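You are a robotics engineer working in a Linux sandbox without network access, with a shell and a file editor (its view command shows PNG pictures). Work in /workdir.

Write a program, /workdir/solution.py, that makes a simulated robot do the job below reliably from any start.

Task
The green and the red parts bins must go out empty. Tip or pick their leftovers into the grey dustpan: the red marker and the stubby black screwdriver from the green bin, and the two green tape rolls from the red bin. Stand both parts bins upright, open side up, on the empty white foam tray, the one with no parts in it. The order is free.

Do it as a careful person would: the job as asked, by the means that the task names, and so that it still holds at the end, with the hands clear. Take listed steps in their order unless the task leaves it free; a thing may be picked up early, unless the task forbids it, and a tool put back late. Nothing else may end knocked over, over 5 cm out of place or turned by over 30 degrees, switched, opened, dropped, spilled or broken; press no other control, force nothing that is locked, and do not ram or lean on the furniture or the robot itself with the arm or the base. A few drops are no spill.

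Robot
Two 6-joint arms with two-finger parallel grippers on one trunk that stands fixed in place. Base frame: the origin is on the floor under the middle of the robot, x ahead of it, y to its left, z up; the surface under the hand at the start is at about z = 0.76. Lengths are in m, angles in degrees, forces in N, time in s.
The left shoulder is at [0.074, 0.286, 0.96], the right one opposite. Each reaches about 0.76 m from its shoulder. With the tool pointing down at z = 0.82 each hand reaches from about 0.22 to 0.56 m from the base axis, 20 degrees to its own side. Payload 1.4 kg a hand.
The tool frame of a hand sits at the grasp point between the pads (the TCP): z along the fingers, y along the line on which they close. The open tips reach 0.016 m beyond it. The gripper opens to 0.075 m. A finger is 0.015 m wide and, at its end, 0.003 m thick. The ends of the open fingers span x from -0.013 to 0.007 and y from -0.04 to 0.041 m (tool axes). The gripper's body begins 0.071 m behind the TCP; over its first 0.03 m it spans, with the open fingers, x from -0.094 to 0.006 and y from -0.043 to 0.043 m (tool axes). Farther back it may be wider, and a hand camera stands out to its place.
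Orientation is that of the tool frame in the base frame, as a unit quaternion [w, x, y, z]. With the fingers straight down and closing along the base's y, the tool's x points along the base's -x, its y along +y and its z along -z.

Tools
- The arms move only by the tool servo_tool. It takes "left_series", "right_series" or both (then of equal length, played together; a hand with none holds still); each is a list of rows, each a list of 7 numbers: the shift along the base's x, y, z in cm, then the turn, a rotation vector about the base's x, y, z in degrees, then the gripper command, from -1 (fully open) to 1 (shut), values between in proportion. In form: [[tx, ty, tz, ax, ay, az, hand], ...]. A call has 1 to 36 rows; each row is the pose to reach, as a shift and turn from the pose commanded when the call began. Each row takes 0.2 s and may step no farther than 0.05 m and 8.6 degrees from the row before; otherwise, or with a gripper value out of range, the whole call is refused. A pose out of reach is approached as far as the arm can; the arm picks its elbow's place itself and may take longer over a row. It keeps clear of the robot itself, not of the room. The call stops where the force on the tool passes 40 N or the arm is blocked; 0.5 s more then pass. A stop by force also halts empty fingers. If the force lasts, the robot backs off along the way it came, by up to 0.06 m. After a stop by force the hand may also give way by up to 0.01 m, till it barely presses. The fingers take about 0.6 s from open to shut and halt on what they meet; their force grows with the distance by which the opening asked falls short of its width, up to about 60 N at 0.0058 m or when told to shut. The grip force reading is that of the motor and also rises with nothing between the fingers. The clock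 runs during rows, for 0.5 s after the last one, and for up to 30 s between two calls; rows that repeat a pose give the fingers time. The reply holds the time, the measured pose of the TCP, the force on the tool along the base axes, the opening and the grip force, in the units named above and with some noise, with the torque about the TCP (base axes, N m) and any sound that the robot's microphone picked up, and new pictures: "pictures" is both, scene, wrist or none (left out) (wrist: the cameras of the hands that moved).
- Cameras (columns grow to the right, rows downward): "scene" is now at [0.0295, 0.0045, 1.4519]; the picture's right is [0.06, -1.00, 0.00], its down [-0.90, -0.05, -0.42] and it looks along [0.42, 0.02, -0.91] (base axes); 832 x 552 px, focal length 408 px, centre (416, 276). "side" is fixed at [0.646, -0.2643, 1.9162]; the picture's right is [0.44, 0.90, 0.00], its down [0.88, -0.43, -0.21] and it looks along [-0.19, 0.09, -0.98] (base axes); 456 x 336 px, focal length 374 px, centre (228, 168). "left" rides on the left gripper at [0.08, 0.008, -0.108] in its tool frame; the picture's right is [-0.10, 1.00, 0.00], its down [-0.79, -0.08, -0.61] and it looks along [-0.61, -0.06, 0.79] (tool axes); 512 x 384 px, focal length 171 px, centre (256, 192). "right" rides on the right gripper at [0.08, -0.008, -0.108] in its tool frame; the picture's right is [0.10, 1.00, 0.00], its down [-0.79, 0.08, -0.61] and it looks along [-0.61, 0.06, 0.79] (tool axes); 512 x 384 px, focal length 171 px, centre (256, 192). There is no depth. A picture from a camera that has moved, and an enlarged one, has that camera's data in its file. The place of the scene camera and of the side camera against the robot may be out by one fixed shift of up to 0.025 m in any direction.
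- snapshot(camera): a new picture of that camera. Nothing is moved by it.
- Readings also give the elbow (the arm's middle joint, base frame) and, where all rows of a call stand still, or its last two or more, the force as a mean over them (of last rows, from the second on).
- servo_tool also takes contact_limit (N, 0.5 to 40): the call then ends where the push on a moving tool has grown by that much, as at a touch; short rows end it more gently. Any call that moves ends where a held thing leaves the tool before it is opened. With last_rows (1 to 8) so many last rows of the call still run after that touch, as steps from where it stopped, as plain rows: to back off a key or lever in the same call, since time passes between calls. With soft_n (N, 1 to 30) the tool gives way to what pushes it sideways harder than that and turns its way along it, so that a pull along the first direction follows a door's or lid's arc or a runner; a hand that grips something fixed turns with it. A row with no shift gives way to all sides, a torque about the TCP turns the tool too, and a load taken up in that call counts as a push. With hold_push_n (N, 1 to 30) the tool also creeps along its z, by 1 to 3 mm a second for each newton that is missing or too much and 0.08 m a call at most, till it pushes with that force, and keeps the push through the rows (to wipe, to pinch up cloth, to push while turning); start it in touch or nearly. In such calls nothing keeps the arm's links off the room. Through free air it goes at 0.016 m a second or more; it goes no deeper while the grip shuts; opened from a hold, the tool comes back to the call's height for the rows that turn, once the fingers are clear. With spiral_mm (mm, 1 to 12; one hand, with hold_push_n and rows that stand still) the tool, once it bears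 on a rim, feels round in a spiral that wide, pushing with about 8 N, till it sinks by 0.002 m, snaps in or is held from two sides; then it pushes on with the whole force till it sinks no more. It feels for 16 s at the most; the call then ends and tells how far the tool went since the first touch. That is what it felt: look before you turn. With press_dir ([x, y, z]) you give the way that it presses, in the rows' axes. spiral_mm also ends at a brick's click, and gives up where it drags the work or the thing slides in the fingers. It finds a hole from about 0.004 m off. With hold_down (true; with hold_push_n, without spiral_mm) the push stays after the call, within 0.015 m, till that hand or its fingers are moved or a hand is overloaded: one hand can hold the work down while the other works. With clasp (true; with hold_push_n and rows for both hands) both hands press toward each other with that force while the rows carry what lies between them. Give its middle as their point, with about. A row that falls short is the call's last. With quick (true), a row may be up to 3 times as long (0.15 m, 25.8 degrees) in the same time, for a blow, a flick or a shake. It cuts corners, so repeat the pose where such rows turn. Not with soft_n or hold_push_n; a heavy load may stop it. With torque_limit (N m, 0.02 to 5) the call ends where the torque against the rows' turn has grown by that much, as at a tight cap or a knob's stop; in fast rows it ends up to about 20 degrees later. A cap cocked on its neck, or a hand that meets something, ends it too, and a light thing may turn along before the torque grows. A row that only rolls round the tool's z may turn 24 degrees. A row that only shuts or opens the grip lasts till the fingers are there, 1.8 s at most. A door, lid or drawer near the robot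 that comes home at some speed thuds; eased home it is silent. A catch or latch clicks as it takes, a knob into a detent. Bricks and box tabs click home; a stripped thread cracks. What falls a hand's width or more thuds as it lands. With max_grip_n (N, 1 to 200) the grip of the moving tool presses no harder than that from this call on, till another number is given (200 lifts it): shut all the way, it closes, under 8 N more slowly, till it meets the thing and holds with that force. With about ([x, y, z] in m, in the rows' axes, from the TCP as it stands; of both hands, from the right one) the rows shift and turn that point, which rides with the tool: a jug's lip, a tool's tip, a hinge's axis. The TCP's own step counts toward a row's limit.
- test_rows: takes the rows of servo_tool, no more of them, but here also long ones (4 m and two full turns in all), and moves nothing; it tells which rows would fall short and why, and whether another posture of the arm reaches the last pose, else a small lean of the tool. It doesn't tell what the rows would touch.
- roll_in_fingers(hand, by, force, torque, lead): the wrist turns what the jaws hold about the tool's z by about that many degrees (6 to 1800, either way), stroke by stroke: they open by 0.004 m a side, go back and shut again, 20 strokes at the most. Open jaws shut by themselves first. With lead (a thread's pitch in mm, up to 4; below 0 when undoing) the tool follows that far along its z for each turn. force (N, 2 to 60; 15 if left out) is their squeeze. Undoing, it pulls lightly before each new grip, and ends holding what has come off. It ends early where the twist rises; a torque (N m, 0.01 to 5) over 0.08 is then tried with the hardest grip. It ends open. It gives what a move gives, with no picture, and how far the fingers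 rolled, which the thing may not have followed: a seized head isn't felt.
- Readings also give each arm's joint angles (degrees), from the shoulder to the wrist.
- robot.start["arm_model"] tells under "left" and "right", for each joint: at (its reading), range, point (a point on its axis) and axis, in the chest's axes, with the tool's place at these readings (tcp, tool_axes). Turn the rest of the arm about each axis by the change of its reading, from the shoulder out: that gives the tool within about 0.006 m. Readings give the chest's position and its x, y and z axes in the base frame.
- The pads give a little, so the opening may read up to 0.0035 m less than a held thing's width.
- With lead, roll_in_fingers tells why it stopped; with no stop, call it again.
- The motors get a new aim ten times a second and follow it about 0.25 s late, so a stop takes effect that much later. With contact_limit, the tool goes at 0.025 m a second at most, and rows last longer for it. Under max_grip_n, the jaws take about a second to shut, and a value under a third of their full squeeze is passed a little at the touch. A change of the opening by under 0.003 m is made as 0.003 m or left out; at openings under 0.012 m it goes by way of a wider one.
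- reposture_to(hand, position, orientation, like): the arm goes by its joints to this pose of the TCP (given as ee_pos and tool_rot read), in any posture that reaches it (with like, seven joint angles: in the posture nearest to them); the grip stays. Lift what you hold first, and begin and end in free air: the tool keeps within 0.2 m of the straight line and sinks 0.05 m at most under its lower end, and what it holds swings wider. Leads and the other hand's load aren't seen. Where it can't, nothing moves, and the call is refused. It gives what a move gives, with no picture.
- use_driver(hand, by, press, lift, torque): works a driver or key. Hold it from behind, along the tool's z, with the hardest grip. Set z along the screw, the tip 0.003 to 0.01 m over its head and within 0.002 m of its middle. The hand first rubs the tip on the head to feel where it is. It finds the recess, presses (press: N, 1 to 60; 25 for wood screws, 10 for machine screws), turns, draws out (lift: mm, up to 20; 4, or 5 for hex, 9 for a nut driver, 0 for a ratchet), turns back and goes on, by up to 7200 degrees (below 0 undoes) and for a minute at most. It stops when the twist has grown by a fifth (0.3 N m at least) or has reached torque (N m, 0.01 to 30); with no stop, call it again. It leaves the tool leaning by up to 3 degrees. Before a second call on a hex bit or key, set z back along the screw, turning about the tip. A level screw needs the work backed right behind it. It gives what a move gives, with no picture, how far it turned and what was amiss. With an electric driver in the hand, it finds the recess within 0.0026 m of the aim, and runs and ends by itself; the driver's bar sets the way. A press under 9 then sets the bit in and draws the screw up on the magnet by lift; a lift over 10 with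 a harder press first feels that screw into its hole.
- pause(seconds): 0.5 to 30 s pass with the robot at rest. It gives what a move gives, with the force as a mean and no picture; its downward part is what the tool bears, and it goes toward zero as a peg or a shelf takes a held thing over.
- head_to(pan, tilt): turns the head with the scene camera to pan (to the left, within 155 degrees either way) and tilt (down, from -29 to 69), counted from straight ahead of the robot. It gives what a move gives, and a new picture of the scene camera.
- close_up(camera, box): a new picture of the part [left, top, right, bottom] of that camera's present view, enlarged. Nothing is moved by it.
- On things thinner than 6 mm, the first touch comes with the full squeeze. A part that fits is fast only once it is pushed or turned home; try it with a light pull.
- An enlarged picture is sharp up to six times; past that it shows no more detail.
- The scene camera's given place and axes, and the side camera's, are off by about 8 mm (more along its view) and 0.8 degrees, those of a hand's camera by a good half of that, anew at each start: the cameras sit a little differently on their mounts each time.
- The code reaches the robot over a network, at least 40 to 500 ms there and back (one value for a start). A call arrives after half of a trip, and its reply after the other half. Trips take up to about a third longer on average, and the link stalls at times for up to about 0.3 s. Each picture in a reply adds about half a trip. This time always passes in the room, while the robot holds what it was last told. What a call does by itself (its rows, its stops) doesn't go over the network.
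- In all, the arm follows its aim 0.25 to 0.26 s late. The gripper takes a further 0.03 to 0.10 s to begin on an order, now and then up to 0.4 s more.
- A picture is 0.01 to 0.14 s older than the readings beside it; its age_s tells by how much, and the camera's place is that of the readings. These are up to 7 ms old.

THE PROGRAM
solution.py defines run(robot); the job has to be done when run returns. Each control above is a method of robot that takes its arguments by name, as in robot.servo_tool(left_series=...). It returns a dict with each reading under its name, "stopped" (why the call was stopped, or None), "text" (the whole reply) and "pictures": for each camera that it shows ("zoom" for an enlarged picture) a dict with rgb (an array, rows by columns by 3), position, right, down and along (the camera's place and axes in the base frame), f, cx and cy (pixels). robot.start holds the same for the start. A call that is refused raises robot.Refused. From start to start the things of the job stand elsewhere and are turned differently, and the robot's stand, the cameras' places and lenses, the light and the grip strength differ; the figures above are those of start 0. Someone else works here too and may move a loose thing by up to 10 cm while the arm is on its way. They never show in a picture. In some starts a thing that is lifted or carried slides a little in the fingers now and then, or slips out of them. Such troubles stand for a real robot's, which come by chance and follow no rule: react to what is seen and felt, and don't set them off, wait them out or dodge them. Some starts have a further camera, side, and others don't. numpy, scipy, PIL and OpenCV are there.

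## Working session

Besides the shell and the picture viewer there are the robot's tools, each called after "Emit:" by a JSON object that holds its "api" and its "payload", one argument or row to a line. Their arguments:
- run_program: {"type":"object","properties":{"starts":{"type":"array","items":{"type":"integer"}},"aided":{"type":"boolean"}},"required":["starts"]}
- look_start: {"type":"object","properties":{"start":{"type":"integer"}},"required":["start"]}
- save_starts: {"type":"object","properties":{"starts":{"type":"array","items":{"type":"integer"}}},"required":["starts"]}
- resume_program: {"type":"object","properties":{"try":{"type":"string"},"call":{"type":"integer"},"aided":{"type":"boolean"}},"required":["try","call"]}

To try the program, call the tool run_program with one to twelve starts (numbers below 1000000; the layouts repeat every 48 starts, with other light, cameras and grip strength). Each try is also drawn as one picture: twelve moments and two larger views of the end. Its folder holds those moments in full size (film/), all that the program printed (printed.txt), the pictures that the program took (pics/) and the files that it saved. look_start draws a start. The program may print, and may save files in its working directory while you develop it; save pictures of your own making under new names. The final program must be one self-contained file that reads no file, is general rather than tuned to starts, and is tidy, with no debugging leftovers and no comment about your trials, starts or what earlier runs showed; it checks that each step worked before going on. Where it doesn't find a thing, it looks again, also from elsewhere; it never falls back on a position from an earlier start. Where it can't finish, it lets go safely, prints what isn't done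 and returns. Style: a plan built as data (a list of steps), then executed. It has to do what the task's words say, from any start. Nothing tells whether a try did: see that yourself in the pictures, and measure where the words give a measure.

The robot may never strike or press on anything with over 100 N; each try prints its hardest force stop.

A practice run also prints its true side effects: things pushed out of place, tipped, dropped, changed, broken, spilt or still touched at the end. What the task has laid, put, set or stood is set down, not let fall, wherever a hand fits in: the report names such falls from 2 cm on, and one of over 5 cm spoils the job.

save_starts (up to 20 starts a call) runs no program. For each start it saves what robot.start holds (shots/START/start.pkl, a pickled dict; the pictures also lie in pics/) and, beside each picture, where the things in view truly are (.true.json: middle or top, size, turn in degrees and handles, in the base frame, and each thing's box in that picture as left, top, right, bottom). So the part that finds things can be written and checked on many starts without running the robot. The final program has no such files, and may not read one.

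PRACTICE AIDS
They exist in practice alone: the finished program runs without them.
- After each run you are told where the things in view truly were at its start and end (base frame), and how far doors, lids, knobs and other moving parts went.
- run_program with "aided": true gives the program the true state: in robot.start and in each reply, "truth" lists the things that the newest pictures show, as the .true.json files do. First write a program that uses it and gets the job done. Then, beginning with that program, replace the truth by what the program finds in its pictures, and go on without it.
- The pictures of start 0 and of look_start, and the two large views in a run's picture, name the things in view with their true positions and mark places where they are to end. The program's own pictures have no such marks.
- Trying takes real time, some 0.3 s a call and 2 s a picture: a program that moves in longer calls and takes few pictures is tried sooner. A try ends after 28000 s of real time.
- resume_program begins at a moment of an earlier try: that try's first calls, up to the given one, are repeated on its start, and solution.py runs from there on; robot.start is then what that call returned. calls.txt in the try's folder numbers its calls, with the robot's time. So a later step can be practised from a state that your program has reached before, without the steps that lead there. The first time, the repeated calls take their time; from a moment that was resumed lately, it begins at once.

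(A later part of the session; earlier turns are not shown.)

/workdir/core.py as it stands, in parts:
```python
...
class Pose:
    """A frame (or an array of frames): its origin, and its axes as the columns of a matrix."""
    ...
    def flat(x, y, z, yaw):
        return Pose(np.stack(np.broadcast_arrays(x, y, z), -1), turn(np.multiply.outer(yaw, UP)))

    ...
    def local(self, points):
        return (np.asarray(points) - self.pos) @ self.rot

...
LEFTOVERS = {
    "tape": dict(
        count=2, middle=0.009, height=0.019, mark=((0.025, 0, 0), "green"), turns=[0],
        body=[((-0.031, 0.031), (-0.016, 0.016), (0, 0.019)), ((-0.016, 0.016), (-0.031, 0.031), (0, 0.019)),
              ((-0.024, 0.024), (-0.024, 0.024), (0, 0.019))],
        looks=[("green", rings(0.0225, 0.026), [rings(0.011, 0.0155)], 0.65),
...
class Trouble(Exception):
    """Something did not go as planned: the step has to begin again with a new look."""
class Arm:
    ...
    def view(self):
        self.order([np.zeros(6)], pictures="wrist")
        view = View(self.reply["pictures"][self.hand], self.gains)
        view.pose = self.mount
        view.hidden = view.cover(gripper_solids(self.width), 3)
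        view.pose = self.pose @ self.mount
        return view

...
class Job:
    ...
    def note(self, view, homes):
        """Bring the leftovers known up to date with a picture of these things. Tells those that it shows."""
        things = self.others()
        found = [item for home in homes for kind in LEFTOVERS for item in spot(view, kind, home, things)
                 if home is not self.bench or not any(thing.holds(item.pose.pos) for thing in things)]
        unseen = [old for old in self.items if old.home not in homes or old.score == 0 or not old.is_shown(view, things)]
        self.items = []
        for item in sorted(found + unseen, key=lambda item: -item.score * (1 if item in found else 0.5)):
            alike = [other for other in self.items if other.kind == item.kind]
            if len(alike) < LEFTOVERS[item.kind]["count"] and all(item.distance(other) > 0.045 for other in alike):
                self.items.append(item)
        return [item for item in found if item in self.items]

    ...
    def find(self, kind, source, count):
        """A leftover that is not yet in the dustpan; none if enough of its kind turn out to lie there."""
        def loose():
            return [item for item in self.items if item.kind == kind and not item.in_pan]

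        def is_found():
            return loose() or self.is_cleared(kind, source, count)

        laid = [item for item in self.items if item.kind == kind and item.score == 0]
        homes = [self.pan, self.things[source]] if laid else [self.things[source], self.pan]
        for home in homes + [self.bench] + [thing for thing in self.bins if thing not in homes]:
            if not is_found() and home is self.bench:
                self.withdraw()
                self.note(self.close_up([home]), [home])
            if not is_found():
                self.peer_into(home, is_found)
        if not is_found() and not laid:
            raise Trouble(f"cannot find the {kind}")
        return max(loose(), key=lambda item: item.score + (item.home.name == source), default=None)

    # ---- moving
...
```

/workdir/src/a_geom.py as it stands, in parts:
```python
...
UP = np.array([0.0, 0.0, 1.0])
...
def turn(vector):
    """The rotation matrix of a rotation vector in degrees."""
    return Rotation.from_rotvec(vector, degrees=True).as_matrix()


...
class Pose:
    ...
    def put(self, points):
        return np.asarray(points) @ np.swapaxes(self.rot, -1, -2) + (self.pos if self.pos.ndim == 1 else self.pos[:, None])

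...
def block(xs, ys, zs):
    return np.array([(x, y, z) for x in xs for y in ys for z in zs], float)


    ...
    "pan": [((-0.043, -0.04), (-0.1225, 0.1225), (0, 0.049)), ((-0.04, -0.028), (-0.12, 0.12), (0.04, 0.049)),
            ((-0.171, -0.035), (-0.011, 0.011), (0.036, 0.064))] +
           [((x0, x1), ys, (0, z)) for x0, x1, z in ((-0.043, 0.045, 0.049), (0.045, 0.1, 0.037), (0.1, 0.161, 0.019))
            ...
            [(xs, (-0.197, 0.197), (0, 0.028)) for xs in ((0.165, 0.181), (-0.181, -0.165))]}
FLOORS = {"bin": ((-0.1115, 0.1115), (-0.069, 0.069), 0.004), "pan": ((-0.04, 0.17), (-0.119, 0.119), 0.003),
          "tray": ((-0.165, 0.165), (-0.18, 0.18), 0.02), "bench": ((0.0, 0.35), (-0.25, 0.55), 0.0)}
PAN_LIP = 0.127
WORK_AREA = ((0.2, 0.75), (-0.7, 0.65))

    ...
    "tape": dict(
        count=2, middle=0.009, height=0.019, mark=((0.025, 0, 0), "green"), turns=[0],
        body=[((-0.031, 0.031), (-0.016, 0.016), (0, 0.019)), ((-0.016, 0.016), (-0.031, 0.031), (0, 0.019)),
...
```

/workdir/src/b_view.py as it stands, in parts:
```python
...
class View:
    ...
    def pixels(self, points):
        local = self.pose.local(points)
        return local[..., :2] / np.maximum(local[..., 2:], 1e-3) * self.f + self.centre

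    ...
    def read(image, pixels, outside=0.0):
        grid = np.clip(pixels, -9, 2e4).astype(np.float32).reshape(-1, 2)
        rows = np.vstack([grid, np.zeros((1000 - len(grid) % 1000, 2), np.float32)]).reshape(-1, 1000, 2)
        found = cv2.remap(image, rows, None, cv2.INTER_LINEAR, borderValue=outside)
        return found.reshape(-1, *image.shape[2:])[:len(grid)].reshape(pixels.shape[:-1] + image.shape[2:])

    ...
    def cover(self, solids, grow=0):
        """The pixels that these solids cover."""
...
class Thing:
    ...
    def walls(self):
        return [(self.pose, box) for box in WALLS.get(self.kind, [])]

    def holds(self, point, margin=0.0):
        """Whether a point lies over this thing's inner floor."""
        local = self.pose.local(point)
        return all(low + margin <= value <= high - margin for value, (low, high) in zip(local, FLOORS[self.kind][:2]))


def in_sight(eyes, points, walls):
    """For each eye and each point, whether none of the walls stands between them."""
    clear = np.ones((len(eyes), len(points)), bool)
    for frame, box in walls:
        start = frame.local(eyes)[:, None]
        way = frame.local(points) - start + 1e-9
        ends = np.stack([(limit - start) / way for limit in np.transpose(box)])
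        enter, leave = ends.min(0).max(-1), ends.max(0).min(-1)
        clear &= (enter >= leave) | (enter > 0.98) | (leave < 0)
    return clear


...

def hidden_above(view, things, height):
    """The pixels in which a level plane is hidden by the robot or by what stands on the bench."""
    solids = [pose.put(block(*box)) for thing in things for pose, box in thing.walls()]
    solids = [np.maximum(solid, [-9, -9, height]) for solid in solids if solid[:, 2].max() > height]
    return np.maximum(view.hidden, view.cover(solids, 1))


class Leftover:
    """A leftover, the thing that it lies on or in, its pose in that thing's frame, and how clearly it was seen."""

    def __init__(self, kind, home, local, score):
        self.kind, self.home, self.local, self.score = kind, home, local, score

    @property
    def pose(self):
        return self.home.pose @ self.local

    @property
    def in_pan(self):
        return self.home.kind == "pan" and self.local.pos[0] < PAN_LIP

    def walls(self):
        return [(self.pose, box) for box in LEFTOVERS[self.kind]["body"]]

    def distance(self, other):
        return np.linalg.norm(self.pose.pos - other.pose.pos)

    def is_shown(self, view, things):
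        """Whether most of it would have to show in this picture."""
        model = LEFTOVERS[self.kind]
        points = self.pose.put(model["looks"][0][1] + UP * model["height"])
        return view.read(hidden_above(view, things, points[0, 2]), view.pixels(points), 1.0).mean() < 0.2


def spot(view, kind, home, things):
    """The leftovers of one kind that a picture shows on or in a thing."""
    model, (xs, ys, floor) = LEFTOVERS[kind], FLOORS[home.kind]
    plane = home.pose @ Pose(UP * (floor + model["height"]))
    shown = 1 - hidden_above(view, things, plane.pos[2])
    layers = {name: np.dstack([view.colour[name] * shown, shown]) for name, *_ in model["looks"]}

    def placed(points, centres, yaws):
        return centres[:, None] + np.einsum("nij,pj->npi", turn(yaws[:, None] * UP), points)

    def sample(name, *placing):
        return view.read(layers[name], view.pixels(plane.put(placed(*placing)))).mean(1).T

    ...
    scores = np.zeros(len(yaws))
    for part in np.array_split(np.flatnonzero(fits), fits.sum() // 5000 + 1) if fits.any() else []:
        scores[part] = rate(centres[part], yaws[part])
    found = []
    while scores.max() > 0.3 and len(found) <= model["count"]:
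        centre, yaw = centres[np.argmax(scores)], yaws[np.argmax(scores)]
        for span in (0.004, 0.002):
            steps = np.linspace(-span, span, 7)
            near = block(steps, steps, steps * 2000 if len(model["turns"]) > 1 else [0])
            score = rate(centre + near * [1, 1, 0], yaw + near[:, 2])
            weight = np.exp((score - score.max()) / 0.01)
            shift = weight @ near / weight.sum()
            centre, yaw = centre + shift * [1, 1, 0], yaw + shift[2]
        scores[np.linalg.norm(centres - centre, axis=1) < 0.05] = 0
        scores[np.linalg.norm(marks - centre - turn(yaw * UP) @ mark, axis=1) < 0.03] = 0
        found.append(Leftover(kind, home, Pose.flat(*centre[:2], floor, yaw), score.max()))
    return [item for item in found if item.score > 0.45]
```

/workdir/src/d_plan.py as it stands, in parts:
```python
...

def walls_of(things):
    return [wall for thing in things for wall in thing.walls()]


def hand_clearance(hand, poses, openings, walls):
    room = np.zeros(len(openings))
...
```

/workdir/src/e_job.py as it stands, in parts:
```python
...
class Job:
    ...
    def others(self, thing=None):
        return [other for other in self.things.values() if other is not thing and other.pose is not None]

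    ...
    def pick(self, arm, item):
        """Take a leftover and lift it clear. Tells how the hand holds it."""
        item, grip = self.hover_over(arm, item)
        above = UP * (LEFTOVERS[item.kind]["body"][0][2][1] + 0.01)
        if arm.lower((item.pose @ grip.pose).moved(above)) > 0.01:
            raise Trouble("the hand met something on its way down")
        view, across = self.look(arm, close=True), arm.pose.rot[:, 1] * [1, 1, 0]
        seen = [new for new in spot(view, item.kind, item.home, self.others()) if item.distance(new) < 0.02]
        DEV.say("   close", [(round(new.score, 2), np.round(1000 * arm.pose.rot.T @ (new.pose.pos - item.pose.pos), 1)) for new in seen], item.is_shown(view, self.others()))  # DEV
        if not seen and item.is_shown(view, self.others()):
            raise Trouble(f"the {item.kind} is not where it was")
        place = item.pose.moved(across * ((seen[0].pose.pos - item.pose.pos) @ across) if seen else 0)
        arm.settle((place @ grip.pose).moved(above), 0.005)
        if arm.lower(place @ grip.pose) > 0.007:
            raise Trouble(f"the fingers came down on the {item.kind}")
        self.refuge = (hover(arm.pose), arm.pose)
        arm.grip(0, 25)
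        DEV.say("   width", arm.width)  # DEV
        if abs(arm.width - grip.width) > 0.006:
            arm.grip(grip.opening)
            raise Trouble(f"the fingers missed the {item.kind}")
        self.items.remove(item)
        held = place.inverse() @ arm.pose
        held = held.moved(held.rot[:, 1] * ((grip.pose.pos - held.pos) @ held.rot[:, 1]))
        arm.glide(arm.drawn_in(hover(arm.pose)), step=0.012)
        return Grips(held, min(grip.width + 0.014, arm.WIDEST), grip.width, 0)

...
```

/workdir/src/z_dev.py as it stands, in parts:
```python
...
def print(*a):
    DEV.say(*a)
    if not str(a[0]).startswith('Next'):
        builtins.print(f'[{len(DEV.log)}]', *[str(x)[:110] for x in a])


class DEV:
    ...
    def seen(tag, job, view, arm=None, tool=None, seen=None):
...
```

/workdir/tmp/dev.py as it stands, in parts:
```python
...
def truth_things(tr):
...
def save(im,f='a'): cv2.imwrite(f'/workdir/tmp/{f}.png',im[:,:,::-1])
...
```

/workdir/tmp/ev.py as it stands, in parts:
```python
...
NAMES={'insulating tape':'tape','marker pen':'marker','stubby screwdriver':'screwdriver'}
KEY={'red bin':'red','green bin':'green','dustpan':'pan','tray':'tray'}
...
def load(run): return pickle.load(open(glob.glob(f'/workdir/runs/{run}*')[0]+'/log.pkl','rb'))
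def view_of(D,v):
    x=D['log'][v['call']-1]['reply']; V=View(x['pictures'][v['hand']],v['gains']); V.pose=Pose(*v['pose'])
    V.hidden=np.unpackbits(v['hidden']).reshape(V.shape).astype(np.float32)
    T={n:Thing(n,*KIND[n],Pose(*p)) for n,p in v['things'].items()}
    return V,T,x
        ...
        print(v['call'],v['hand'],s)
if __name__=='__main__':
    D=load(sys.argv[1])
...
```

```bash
THINGS = [("tray", "tray", "white"), ("red bin", "bin", "red"), ("green bin", "bin", "green"), ("dustpan", "pan", "grey")]

Step = namedtuple("Step", "purpose is_done act arguments")
PLAN = [
    Step("the first tape roll into the dustpan", Job.is_cleared, Job.clear, ("tape", "red bin", 1, (0.01, 0.055))),
    Step("the second tape roll into the dustpan", Job.is_cleared, Job.clear, ("tape", "red bin", 2, (0.085, 0.06))),
    Step("the red bin onto the tray", Job.is_stood, Job.stand, ("red bin",)),
    Step("the marker into the dustpan", Job.is_cleared, Job.clear, ("marker", "green bin", 1, (0.05, -0.015))),
    Step("the screwdriver into the dustpan", Job.is_cleared, Job.clear, ("screwdriver", "green bin", 1, (0.045, -0.07))),
    Step("the green bin onto the tray", Job.is_stood, Job.stand, ("green bin",)),
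]
MOST_TRIES, MOST_ROUNDS = 7, 35


def run(robot):
    """Look at the bench, do the first step of the plan that isn't done, and so on till all are seen to be done."""
    job, tried, left = Job(robot), [], PLAN
    for rounds in range(MOST_ROUNDS + 1):
        try:
            job.withdraw()
            job.survey()
            left = [step for step in PLAN if not step.is_done(job, *step.arguments)]
            if not left or tried.count(left[0]) == MOST_TRIES or rounds == MOST_ROUNDS:
                break
            tried.append(left[0])
            print("Next:", left[0].purpose)
            left[0].act(job, *left[0].arguments)
        except (Trouble, robot.Refused) as trouble:
            print("Trouble:", trouble)
    print("Not done: " + "; ".join(step.purpose for step in left) if left else "All done.")
E
cat > src/z_dev.py <<'E'


import pickle, time, traceback, builtins
np.set_printoptions(precision=4, suppress=True, linewidth=200)


def print(*a):
    DEV.say(*a)
    if not str(a[0]).startswith('Next'):
        builtins.print(f'[{len(DEV.log)}]', *[str(x)[:110] for x in a])


class DEV:
    log, views, lines = [], [], []

    @staticmethod
    def say(*a):
        DEV.lines.append(' '.join(map(str, a)))

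    @staticmethod
    def keep(tag, job, view, arm=None, tool=None):
        x = DEV.log[-1]['reply']['pictures']; hand = 'zoom' if 'zoom' in x else 'scene' if 'scene' in x else list(x)[0]
        if tag == 'look' and hand != arm.hand: return
        gains = job.gains if hand in ('zoom', 'scene') else [a for a in job.arms if a.hand == hand][0].gains
        DEV.views.append(dict(call=len(DEV.log), tag=tag, hand=hand, pose=(view.pose.pos, view.pose.rot),
                              prior=None if tool is None else (tool.pos, tool.rot), mount=(arm.mount.pos, arm.mount.rot) if arm else None,
                              gains=gains, hidden=np.packbits(view.hidden > .5), edge=job.bench.pose.pos[0],
                              things={t.name: (t.pose.pos.copy(), t.pose.rot.copy()) for t in job.others()}))

    @staticmethod
    def seen(tag, job, view, arm=None, tool=None, seen=None):
        things = job.others()
        s = ' '.join(f'{t.name[:3]} {t.match:.2f}/{t.seen}' for t in things if t.seen)
        if arm:
            s += f' d {np.round((seen.pos - tool.pos) * 1000, 1)} {np.round(turn_vector(seen.rot @ tool.rot.T), 1)}'
        else:
            s += ' | ' + ' '.join(f'{t.name[:3]} {t.pose.pos[0]:.3f},{t.pose.pos[1]:.3f},{t.pose.yaw:.0f}' for t in things) + f' edge {job.bench.pose.pos[0]:.3f}'
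        DEV.say(f'  [{len(DEV.log)}] {tag}', s)
        DEV.keep(tag, job, view, arm, tool)

    @staticmethod
    def noted(job, view, homes, found):
        DEV.say(f'  [{len(DEV.log)}]   ' + ' '.join(f'{"" if i in job.items else "X"}{"" if i in found else "old:"}{i.home.name[:3]}/{i.kind[:2]} {i.local.pos[0]:.3f},{i.local.pos[1]:.3f},{i.local.yaw:.0f} s{i.score:.2f} |'
                                                    for i in found + [i for i in job.items if i not in found and i.home in homes]))
        DEV.keep('note', job, view)
        DEV.views[-1]['homes'] = [h.name for h in homes]


class Spy:
    def __init__(self, robot):
        self._robot, self.start, self.Refused = robot, robot.start, robot.Refused

    def __getattr__(self, name):
        def call(**kw):
            reply = getattr(self._robot, name)(**kw)
            DEV.log.append(dict(name=name, kw=kw, reply=reply))
            extra = [l for l in reply['text'].split('\n') if any(w in l for w in ('reach', 'sound', 'short', 'heard'))]
            if extra or (reply['stopped'] and 'contact_limit' not in kw):
                DEV.say(f'  [{len(DEV.log)}] !!', extra, reply['stopped'])
            return reply
        return call


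_run = run


def run(robot):
    t0 = time.process_time()
    try:
        _run(Spy(robot))
    except Exception:
        builtins.print(traceback.format_exc()); DEV.say(traceback.format_exc())
    pickle.dump(dict(start=robot.start, log=DEV.log, views=DEV.views), open('log.pkl', 'wb'))
    open('dev.txt', 'w').write('\n'.join(DEV.lines) + '\n')
    print('END pics', len({v['call'] for v in DEV.views}), f'cpu {time.process_time() - t0:.0f}')
E
cat > build.sh <<'E'
#!/bin/bash
# ./build.sh -> dev build with logging;  ./build.sh final -> clean build
cd /workdir; cat src/[a-y]_*.py | grep -v '# DEV$' > core.py
if [ "$1" = final ]; then cp core.py solution.py; else cat src/[a-z]_*.py > solution.py; fi
python3 -m py_compile solution.py && rm -rf __pycache__
E
./build.sh; cd tmp; sed -i 's/b.walls())\[2\].min()/b.walls()).cost.min()/; s/yaw),1,1)/yaw),1)/' cov.py; python3 cov.py | head -7; python3 -m pyflakes ../core.py
```

```text
tape 0
  v 0.000    1    1    1    1    1    1    1
  v 0.010    3    3    2    2    2    3    3
  v 0.020    3    3    1    1    1    3    3
  v 0.030    3    3    1    1    1    3    3
  v 0.037    3    3    1    1    1    3    3
marker 0
python3.13: No module named pyflakes
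```

```bash
cd /workdir; python3 - <<'E'
def sub(f,a,b):
    s=open(f).read(); assert s.count(a)==1,(f,a,s.count(a)); open(f,'w').write(s.replace(a,b))
f='src/e_job.py'
sub(f,'''old.score == 0 or not old''','''old.score < SEEN or not old''')
sub(f,'''        if not is_found() and not laid:
            raise Trouble(f"cannot find the {kind}")
''','''        if not is_found():
            if not laid:
                raise Trouble(f"cannot find the {kind}")
            print(f"The {kind} shows nowhere else, so it counts as lying where it was laid in the dustpan.")
            laid[0].score = SEEN / 2
''')
f='src/b_view.py'
sub(f,'''item.score > 0.45]''','''item.score > SEEN]''')
sub(f,'''class Leftover:
    """A leftover, the thing that it lies on or in, its pose in that thing's frame, and how clearly it was seen."""
''','''SEEN = 0.45


class Leftover:
    """A leftover, the thing that it lies on or in, its pose in that thing's frame, and how clearly it was seen there."""
''')
E
./build.sh; cd tmp; cat > sp.py <<'E'
from ev import *
import core, collections
core.SEEN=float(sys.argv[1])
R=collections.defaultdict(list); bad=[]
for run in sum([sorted(glob.glob(f'/workdir/runs/{r}*')) for r in sys.argv[2:]],[]):
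    D=pickle.load(open(run+'/log.pkl','rb')); T0={}; done=set()
    for v in D['views']:
        if v['tag']=='watch' or v['call'] in done or (v['tag']=='survey' and 'edge' in v): continue
        done.add(v['call'])
        V,T,x=view_of(D,v)
        if v['hand'] in('left','right') and x[v['hand']+'_grasp_force']>5: continue
        T0.update(truth_things(x['truth']))
        tr=[(NAMES[t['name']],np.array(t['centre']),t.get('yaw',0)) for t in x['truth'] if t['name'] in NAMES]
        for hn in ('red bin','green bin','dustpan'):
            if KEY[hn] not in T0 or (T[hn].pose.pos[1]<-.25): continue
            for kind in LEFTOVERS:
                mine=[(T0[KEY[hn]].pose.local(c),y) for k,c,y in tr if k==kind and T0[KEY[hn]].holds(c)]
                got=spot(V,kind,T[hn],list(T.values())); cam='hand' if v['hand'] in('left','right') else v['hand']
                for it in got:
                    d=[np.linalg.norm((c-it.local.pos)[:2]) for c,y in mine]
                    ok=len(d) and min(d)<.018
                    R[(cam,hn,kind,'true' if ok else 'near' if len(d) and min(d)<.06 else 'FALSE')].append((it.score,min(d) if ok else 0))
                    if not ok and it.score>.45: bad.append((run.split('/')[-1],v['call'],hn,kind,round(it.score,2),it.local.pos[:2],round(it.local.yaw)))
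                for c,y in mine:
                    it=Leftover(kind,T[hn],Pose.flat(c[0],c[1],.004,y-T0[KEY[hn]].pose.yaw),1)
                    if it.is_shown(V,list(T.values())) and not any(it.distance(g)<.018 and g.score>.45 for g in got):
                        R[(cam,hn,kind,'MISS')].append((0,0)); bad.append((run.split('/')[-1],v['call'],hn,kind,'miss',c[:2],[round(g.score,2) for g in got]))
for k in sorted(R):
    a=np.array(R[k]); print(*k,len(a),np.percentile(a[:,0],[0,10,50,100]).round(2),(1000*np.percentile(a[:,1],[50,95])).round(1) if k[3]=='true' else '')
for b in bad[:40]: print(*b)
E
time python3 sp.py 0.3 009 008
```

```text
hand dustpan marker near 2 [0.35 0.36 0.37 0.39] 
hand dustpan marker true 4 [0.65 0.66 0.7  0.74] [13.7 15. ]
hand dustpan screwdriver FALSE 101 [0.33 0.38 0.53 0.73] 
hand dustpan screwdriver near 2 [0.62 0.62 0.62 0.62] 
hand dustpan tape near 13 [0.34 0.34 0.36 0.47] 
hand dustpan tape true 48 [0.44 0.61 0.78 0.95] [ 3.3 10.1]
hand green bin marker MISS 1 [0. 0. 0. 0.] 
hand green bin marker near 7 [0.45 0.45 0.53 0.79] 
hand green bin marker true 33 [0.82 0.85 0.96 0.98] [ 5.2 11. ]
hand green bin screwdriver FALSE 4 [0.31 0.31 0.32 0.33] 
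hand green bin screwdriver near 7 [0.42 0.46 0.62 0.68] 
hand green bin screwdriver true 46 [0.47 0.54 0.75 0.94] [ 5.9 15. ]
hand red bin tape true 47 [0.5  0.75 0.95 0.98] [2.5 6.5]
scene dustpan marker true 10 [0.59 0.6  0.65 0.82] [12.5 14. ]
scene dustpan screwdriver FALSE 88 [0.38 0.45 0.55 0.61] 
scene dustpan screwdriver true 2 [0.63 0.63 0.64 0.64] [13.6 13.7]
scene dustpan tape true 69 [0.69 0.72 0.84 0.92] [1.9 3.6]
scene green bin marker near 8 [0.46 0.47 0.51 0.54] 
scene green bin marker true 32 [0.83 0.83 0.97 0.98] [ 1.4 11. ]
scene green bin screwdriver true 47 [0.68 0.7  0.78 0.85] [4.7 7.4]
scene red bin tape true 23 [0.62 0.64 0.83 0.94] [2.8 4.4]
009_start0 3 dustpan screwdriver 0.56 [ 0.147 -0.075] 76
009_start0 3 dustpan screwdriver 0.52 [0.147 0.068] -75
009_start0 5 green bin screwdriver 0.68 [ 0.043 -0.026] 144
009_start0 5 dustpan screwdriver 0.53 [ 0.135 -0.057] 78
009_start0 26 dustpan screwdriver 0.55 [0.147 0.066] -76
009_start0 26 dustpan screwdriver 0.56 [ 0.147 -0.075] 76
009_start0 28 dustpan screwdriver 0.59 [ 0.128 -0.055] 102
009_start0 28 dustpan screwdriver 0.56 [0.128 0.04 ] -103
009_start0 49 dustpan screwdriver 0.56 [0.147 0.065] -76
009_start0 49 dustpan screwdriver 0.55 [ 0.147 -0.075] 76
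009_start0 52 dustpan screwdriver 0.66 [0.052 0.105] -3
009_start0 52 dustpan screwdriver 0.57 [ 0.132 -0.075] 79
009_start0 57 dustpan screwdriver 0.63 [0.051 0.102] -3
009_start0 57 dustpan screwdriver 0.62 [ 0.131 -0.066] 77
009_start0 78 dustpan screwdriver 0.56 [ 0.147 -0.074] 77
009_start0 78 dustpan screwdriver 0.54 [0.147 0.066] -76
009_start0 80 dustpan screwdriver 0.53 [0.13  0.039] -93
009_start0 80 dustpan screwdriver 0.49 [ 0.138 -0.048] -77
009_start0 101 dustpan screwdriver 0.56 [ 0.147 -0.075] 76
009_start0 101 dustpan screwdriver 0.55 [0.147 0.065] -76
009_start0 103 dustpan screwdriver 0.57 [ 0.127 -0.075] 103
009_start0 123 dustpan screwdriver 0.55 [ 0.147 -0.075] 76
009_start0 123 dustpan screwdriver 0.53 [0.147 0.065] -76
009_start0 126 dustpan screwdriver 0.56 [0.14 0.05] -76
009_start0 126 dustpan screwdriver 0.56 [ 0.141 -0.077] 78
009_start0 128 dustpan screwdriver 0.73 [0.137 0.02 ] -78
009_start0 128 dustpan screwdriver 0.53 [ 0.138 -0.062] -78
009_start0 146 dustpan screwdriver 0.55 [ 0.147 -0.074] 77
009_start0 146 dustpan screwdriver 0.47 [0.129 0.062] -112
009_start1 3 green bin marker 0.52 [ 0.01  -0.002] -1
009_start1 3 dustpan screwdriver 0.54 [ 0.129 -0.064] 104
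009_start1 5 green bin screwdriver 0.68 [ 0.049 -0.024] 144
009_start1 26 green bin marker 0.52 [ 0.01  -0.002] -2
009_start1 26 dustpan screwdriver 0.59 [ 0.144 -0.064] 78
009_start1 29 dustpan screwdriver 0.62 [ 0.129 -0.046] 103
009_start1 29 dustpan screwdriver 0.56 [0.128 0.048] -102
009_start1 32 dustpan screwdriver 0.6 [ 0.128 -0.044] 102
009_start1 32 dustpan screwdriver 0.57 [0.128 0.046] -103
009_start1 36 green bin marker 0.52 [ 0.01  -0.002] -1
009_start1 36 dustpan screwdriver 0.6 [ 0.144 -0.066] 78
real	1m11.681s
user	1m10.974s
sys	0m2.008s
```

```bash
cd /workdir/tmp; cat > rect.py <<'E'
from ev import *
def rect(V,pose,z,xs=(-.06,.19),ys=(-.135,.135),res=.001):
    g=block(np.arange(xs[1],xs[0],-res),np.arange(ys[1],ys[0],-res),[z]); n=len(np.arange(xs[1],xs[0],-res))
    px=V.pixels(pose.put(g)).reshape(n,-1,2)
    return V.read(V.rgb,px),px
if __name__=='__main__':
    ims=[];ims2=[]
    for a in sys.argv[1:]:
        run,call=a.split(':'); D=load(run); vs=[v for v in D['views'] if v['call']==int(call)] or [D['views'][-1]]; v=vs[0]; V,T,x=view_of(D,v)
        im,px=rect(V,T['dustpan'].pose,.0195); b=V.read(V.colour['black'],px)
        val=im.max(2); print(a,np.percentile(val,[1,3,10,25,50,75]).round(2), np.percentile(V.rgb.max(2),99))
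        ims.append((np.clip(im,0,1)*255).astype('uint8')); ims2.append((np.dstack([b]*3)*255).astype('uint8'))
    save(np.vstack([np.hstack(ims),np.hstack(ims2)]))
E
python3 rect.py 009_start3:999 008:999 009_start0:52 009_start0:128 009_start0:146 009_start1:36
```

```text
009_start3:999 [0.15 0.17 0.25 0.3  0.34 0.54] 0.9341366
008:999 [0.15 0.19 0.25 0.3  0.37 0.59] 0.8891084
009_start0:52 [0.   0.1  0.2  0.28 0.35 0.57] 1.0164422
009_start0:128 [0.   0.   0.   0.   0.   0.31] 0.9786469
009_start0:146 [0.12 0.14 0.23 0.27 0.33 0.52] 0.8419471
009_start1:36 [0.11 0.17 0.31 0.38 0.46 0.73] 1.001182
```

View /workdir/tmp/a.png

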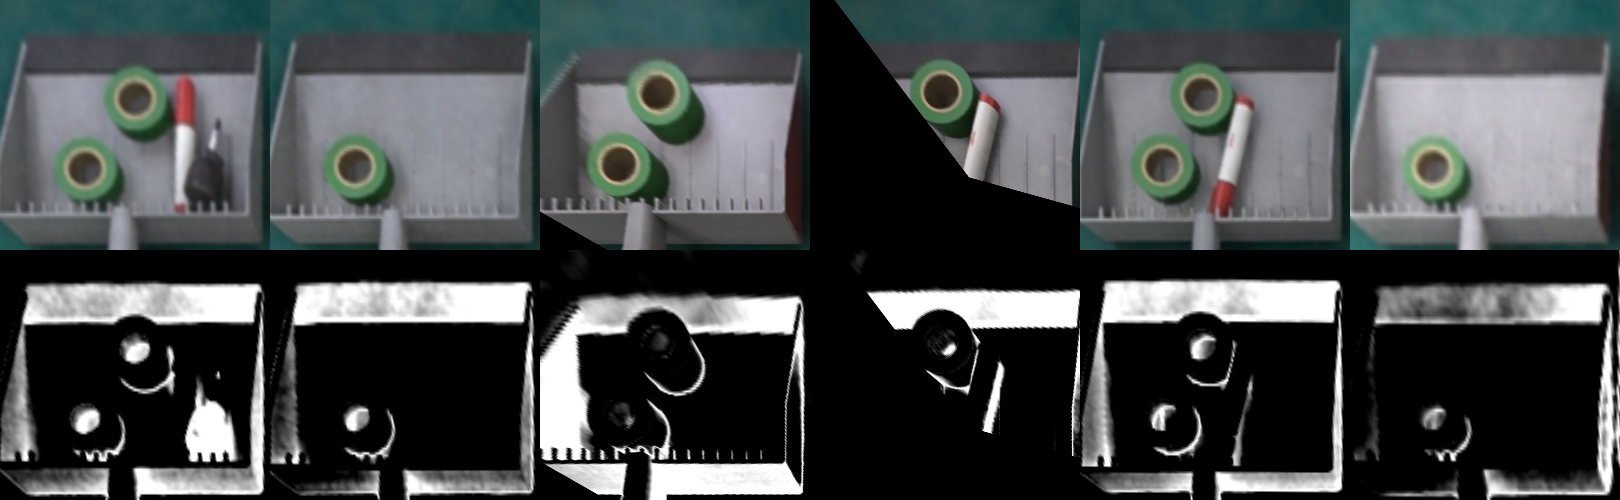

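```bash
cd /workdir; python3 - <<'E'
def sub(f,a,b):
    s=open(f).read(); assert s.count(a)==1,(f,a,s.count(a)); open(f,'w').write(s.replace(a,b))
f='src/a_geom.py'
sub(f,'''((-0.171, -0.035), (-0.011, 0.011), (0.036, 0.064))] +''','''((-0.171, -0.035), (-0.011, 0.011), (0.036, 0.064)), ((0.127, 0.1715), (-0.12, 0.12), (0, 0.001))] +''')
sub(f,'''"pan": ((-0.04, 0.17), (-0.119, 0.119), 0.003),''','''"pan": ((-0.04, 0.127), (-0.119, 0.119), 0.003),''')
sub(f,'''
PAN_LIP = 0.127''','')
f='src/b_view.py'
s=open(f).read(); i=s.index('def hidden_above'); j=s.index('SEEN = ')
s=s[:i]+'''def unhidden(view, things):
    """The pixels that show neither the robot nor a wall of these things."""
    return 1 - np.maximum(view.hidden, view.cover([pose.put(block(*box)) for pose, box in walls_of(things)], 1))


'''+s[j:]
s=s.replace("return view.read(hidden_above(view, things, points[0, 2]), view.pixels(points), 1.0).mean() < 0.2","return view.read(unhidden(view, things), view.pixels(points)).mean() > 0.8")
s=s.replace("shown = 1 - hidden_above(view, things, plane.pos[2])","shown = unhidden(view, things)")
s=s.replace('''self.local.pos[0] < PAN_LIP''','''self.home.holds(self.pose.pos)''')
s=s.replace('''def in_sight(''','''def walls_of(things):
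    return [wall for thing in things for wall in thing.walls()]


def in_sight(''')
open(f,'w').write(s)
sub('src/d_plan.py','''def walls_of(things):
    return [wall for thing in things for wall in thing.walls()]


''','')
E
./build.sh; cd tmp; time python3 sp.py 0.3 009 008 | head -50
```

```text
hand dustpan marker true 4 [0.68 0.69 0.71 0.72] [15.2 16. ]
hand dustpan screwdriver FALSE 1 [0.34 0.34 0.34 0.34] 
hand dustpan screwdriver near 2 [0.62 0.62 0.62 0.62] 
hand dustpan tape near 14 [0.33 0.34 0.36 0.47] 
hand dustpan tape true 26 [0.44 0.65 0.82 0.95] [ 3.4 10. ]
hand green bin marker near 6 [0.45 0.45 0.5  0.54] 
hand green bin marker true 33 [0.79 0.81 0.93 0.98] [ 4.2 11. ]
hand green bin screwdriver FALSE 3 [0.32 0.32 0.35 0.36] 
hand green bin screwdriver near 4 [0.55 0.56 0.58 0.62] 
hand green bin screwdriver true 46 [0.47 0.53 0.75 0.9 ] [ 4.9 15.6]
hand red bin tape MISS 2 [0. 0. 0. 0.] 
hand red bin tape true 45 [0.5  0.82 0.95 0.98] [2.4 5.2]
scene dustpan marker near 1 [0.62 0.62 0.62 0.62] 
scene dustpan marker true 9 [0.63 0.64 0.65 0.75] [12.8 15.7]
scene dustpan screwdriver FALSE 9 [0.32 0.32 0.39 0.4 ] 
scene dustpan screwdriver true 2 [0.63 0.64 0.64 0.64] [12.6 13.7]
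scene dustpan tape true 43 [0.72 0.73 0.84 0.92] [2.  3.8]
scene green bin marker near 8 [0.46 0.47 0.51 0.54] 
scene green bin marker true 32 [0.83 0.83 0.97 0.98] [ 1.4 11. ]
scene green bin screwdriver MISS 1 [0. 0. 0. 0.] 
scene green bin screwdriver near 1 [0.75 0.75 0.75 0.75] 
scene green bin screwdriver true 46 [0.68 0.7  0.78 0.85] [4.8 7.4]
scene red bin tape true 23 [0.62 0.64 0.83 0.94] [2.8 4.4]
009_start0 5 green bin screwdriver 0.55 [ 0.043 -0.011] 126
009_start0 146 dustpan marker 0.62 [0.033 0.016] -148
009_start1 3 green bin marker 0.52 [ 0.01  -0.002] -1
009_start1 5 green bin screwdriver 0.59 [ 0.058 -0.029] 142
009_start1 26 green bin marker 0.52 [ 0.01  -0.002] -2
009_start1 36 green bin marker 0.52 [ 0.01  -0.002] -1
009_start1 63 green bin marker 0.51 [ 0.01  -0.002] -2
009_start1 83 green bin marker 0.51 [ 0.01  -0.002] -1
009_start1 86 green bin marker 0.54 [ 0.014 -0.003] -1
009_start1 108 green bin marker 0.54 [ 0.01  -0.001] -2
009_start1 140 green bin marker 0.48 [ 0.006 -0.002] -1
009_start1 151 dustpan tape 0.47 [0.039 0.013] 0
009_start1 160 green bin marker 0.46 [-0.006 -0.005] 1
009_start1 168 green bin marker 0.46 [ 0.002 -0.003] 3
009_start1 246 green bin screwdriver 0.75 [ 0.037 -0.033] -150
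009_start1 246 green bin screwdriver miss [ 0.072 -0.012] [np.float32(0.75)]
009_start3 9 red bin tape miss [ 0.05 -0.  ] [np.float32(0.92)]
009_start3 165 dustpan screwdriver 0.62 [ 0.015 -0.047] 93
009_start3 167 dustpan screwdriver 0.62 [ 0.015 -0.047] 95
009_start5 5 green bin screwdriver 0.57 [ 0.051 -0.041] -168
009_start5 82 green bin marker 0.54 [ 0.014 -0.004] -1
009_start5 87 green bin marker 0.53 [ 0.014 -0.004] -1
009_start5 139 green bin marker 0.45 [0.011 0.004] -5
009_start5 147 green bin marker 0.46 [0.01  0.005] -3
008_start4 57 red bin tape miss [0.05 0.  ] [np.float32(0.91)]
008_start4 142 green bin screwdriver 0.62 [ 0.048 -0.011] -178
real	0m27.701s
user	0m27.670s
sys	0m0.494s
```

```bash
cd /workdir/tmp; python3 - <<'E'
from ev import *
for run,calls in (('009_start1',(183,216)),('009_start3',(165,999)),('009_start0',(146,))):
    D=load(run); T0={}
    for v in D['views']:
        V,T,x=view_of(D,v); T0.update(truth_things(x['truth']))
        if v['call'] in calls or (999 in calls and v is D['views'][-1]):
            print(run,v['call'],[(t['name'][:6],T0['pan'].pose.local(t['centre']),t['yaw'],t.get('tilt')) for t in x['truth'] if t['name'] in NAMES and T0['pan'].holds(np.array(t['centre']))])
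            print('   ',[(k,i.local.pos,round(i.local.yaw),round(i.score,2)) for k in LEFTOVERS for i in spot(V,k,T['dustpan'],list(T.values()))])
E
ls ../runs/009_start3/film
```

```text
009_start1 183 [('marker', array([ 0.035, -0.035,  0.013]), 175.0, 134), ('insula', array([0.019, 0.052, 0.013]), -91.0, 0), ('insula', array([0.094, 0.006, 0.014]), -125.0, 0)]
    [('tape', array([0.02 , 0.048, 0.003]), 0, np.float32(0.74)), ('marker', array([ 0.051, -0.034,  0.003]), 178, np.float32(0.63))]
009_start1 216 [('marker', array([ 0.035, -0.035,  0.013]), 175.0, 134), ('insula', array([0.019, 0.052, 0.013]), -91.0, 0), ('insula', array([0.094, 0.006, 0.014]), -125.0, 0)]
    [('tape', array([0.02 , 0.048, 0.003]), 0, np.float32(0.73)), ('marker', array([ 0.051, -0.033,  0.003]), 178, np.float32(0.64))]
009_start3 165 [('stubby', array([ 0.027, -0.077,  0.02 ]), -15.0, 64), ('marker', array([ 0.043, -0.046,  0.012]), -1.0, 162), ('insula', array([0.017, 0.049, 0.013]), 90.0, 0), ('insula', array([ 0.087, -0.001,  0.014]), -170.0, 0)]
    [('tape', array([0.021, 0.05 , 0.003]), 0, np.float32(0.75)), ('marker', array([ 0.052, -0.036,  0.003]), -13, np.float32(0.7)), ('screwdriver', array([ 0.015, -0.047,  0.003]), 93, np.float32(0.62))]
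009_start3 183 [('stubby', array([ 0.027, -0.077,  0.02 ]), -15.0, 64), ('marker', array([ 0.043, -0.046,  0.012]), -1.0, 162), ('insula', array([0.017, 0.049, 0.013]), 90.0, 0), ('insula', array([ 0.087, -0.001,  0.014]), -170.0, 0)]
    [('tape', array([0.02 , 0.049, 0.003]), 0, np.float32(0.84)), ('marker', array([ 0.046, -0.044,  0.003]), -5, np.float32(0.74)), ('screwdriver', array([ 0.037, -0.072,  0.003]), 4, np.float32(0.63))]
009_start0 146 [('marker', array([ 0.025, -0.011,  0.013]), 167.0, 0), ('insula', array([0.021, 0.052, 0.013]), -89.0, 0), ('insula', array([0.091, 0.013, 0.014]), -120.0, 0)]
    [('tape', array([0.023, 0.052, 0.003]), 0, np.float32(0.9)), ('marker', array([0.033, 0.016, 0.003]), -148, np.float32(0.62))]
00_0s.png
01_26s.png
02_57s.png
03_80s.png
04_109s.png
05_133s.png
06_168s.png
07_207s.png
08_256s.png
09_310s.png
10_376s.png
11_420s.png
```

```bash
cd /workdir; python3 - <<'E'
def sub(f,a,b):
    s=open(f).read(); assert s.count(a)==1,(f,a,s.count(a)); open(f,'w').write(s.replace(a,b))
sub('src/a_geom.py','''turns=[0],''','''turns=range(0, 360, 90),''')
f='src/b_view.py'
sub(f,'''steps * 2000 if len(model["turns"]) > 1 else [0])''','''[0] if kind == "tape" else steps * 2000)''')
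sub(f,'''        scores[np.linalg.norm(marks - centre - turn(yaw * UP) @ mark, axis=1) < 0.03] = 0
        found.append(Leftover(kind, home, Pose.flat(*centre[:2], floor, yaw), score.max()))''','''        scores[np.linalg.norm(marks - centre - turn(yaw * UP) @ mark, axis=1) < 0.03] *= kind == "tape"
        found.append(Leftover(kind, home, Pose.flat(*centre[:2], floor, yaw * (kind != "tape")), score.max()))''')
f='src/e_job.py'
sub(f,'''        seen = [new for new in spot(view, item.kind, item.home, self.others()) if item.distance(new) < 0.02]
''','''        seen = [new for new in spot(view, item.kind, item.home, self.others())
                if item.distance(new) < 0.04 and abs((new.pose.pos - item.pose.pos) @ across) < 0.01]
''')
sub(f,'''(0.05, -0.015)''','''(0.055, -0.015)''')
sub(f,'''(0.045, -0.07)''','''(0.06, -0.07)''')
E
./build.sh; cd tmp; time python3 sp.py 0.3 009_start1 009_start3 | grep tape
```

```text
hand dustpan tape near 9 [0.31 0.34 0.35 0.46] 
hand dustpan tape true 24 [0.62 0.64 0.77 0.95] [3.1 8.2]
hand red bin tape true 14 [0.5  0.83 0.96 0.97] [2.  6.2]
scene dustpan tape true 35 [0.72 0.73 0.76 0.84] [2.7 3.7]
scene red bin tape true 7 [0.62 0.63 0.73 0.84] [3.5 3.9]
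009_start1 151 dustpan tape 0.46 [0.039 0.008] 0
real	0m13.357s
user	0m13.285s
sys	0m0.407s
```

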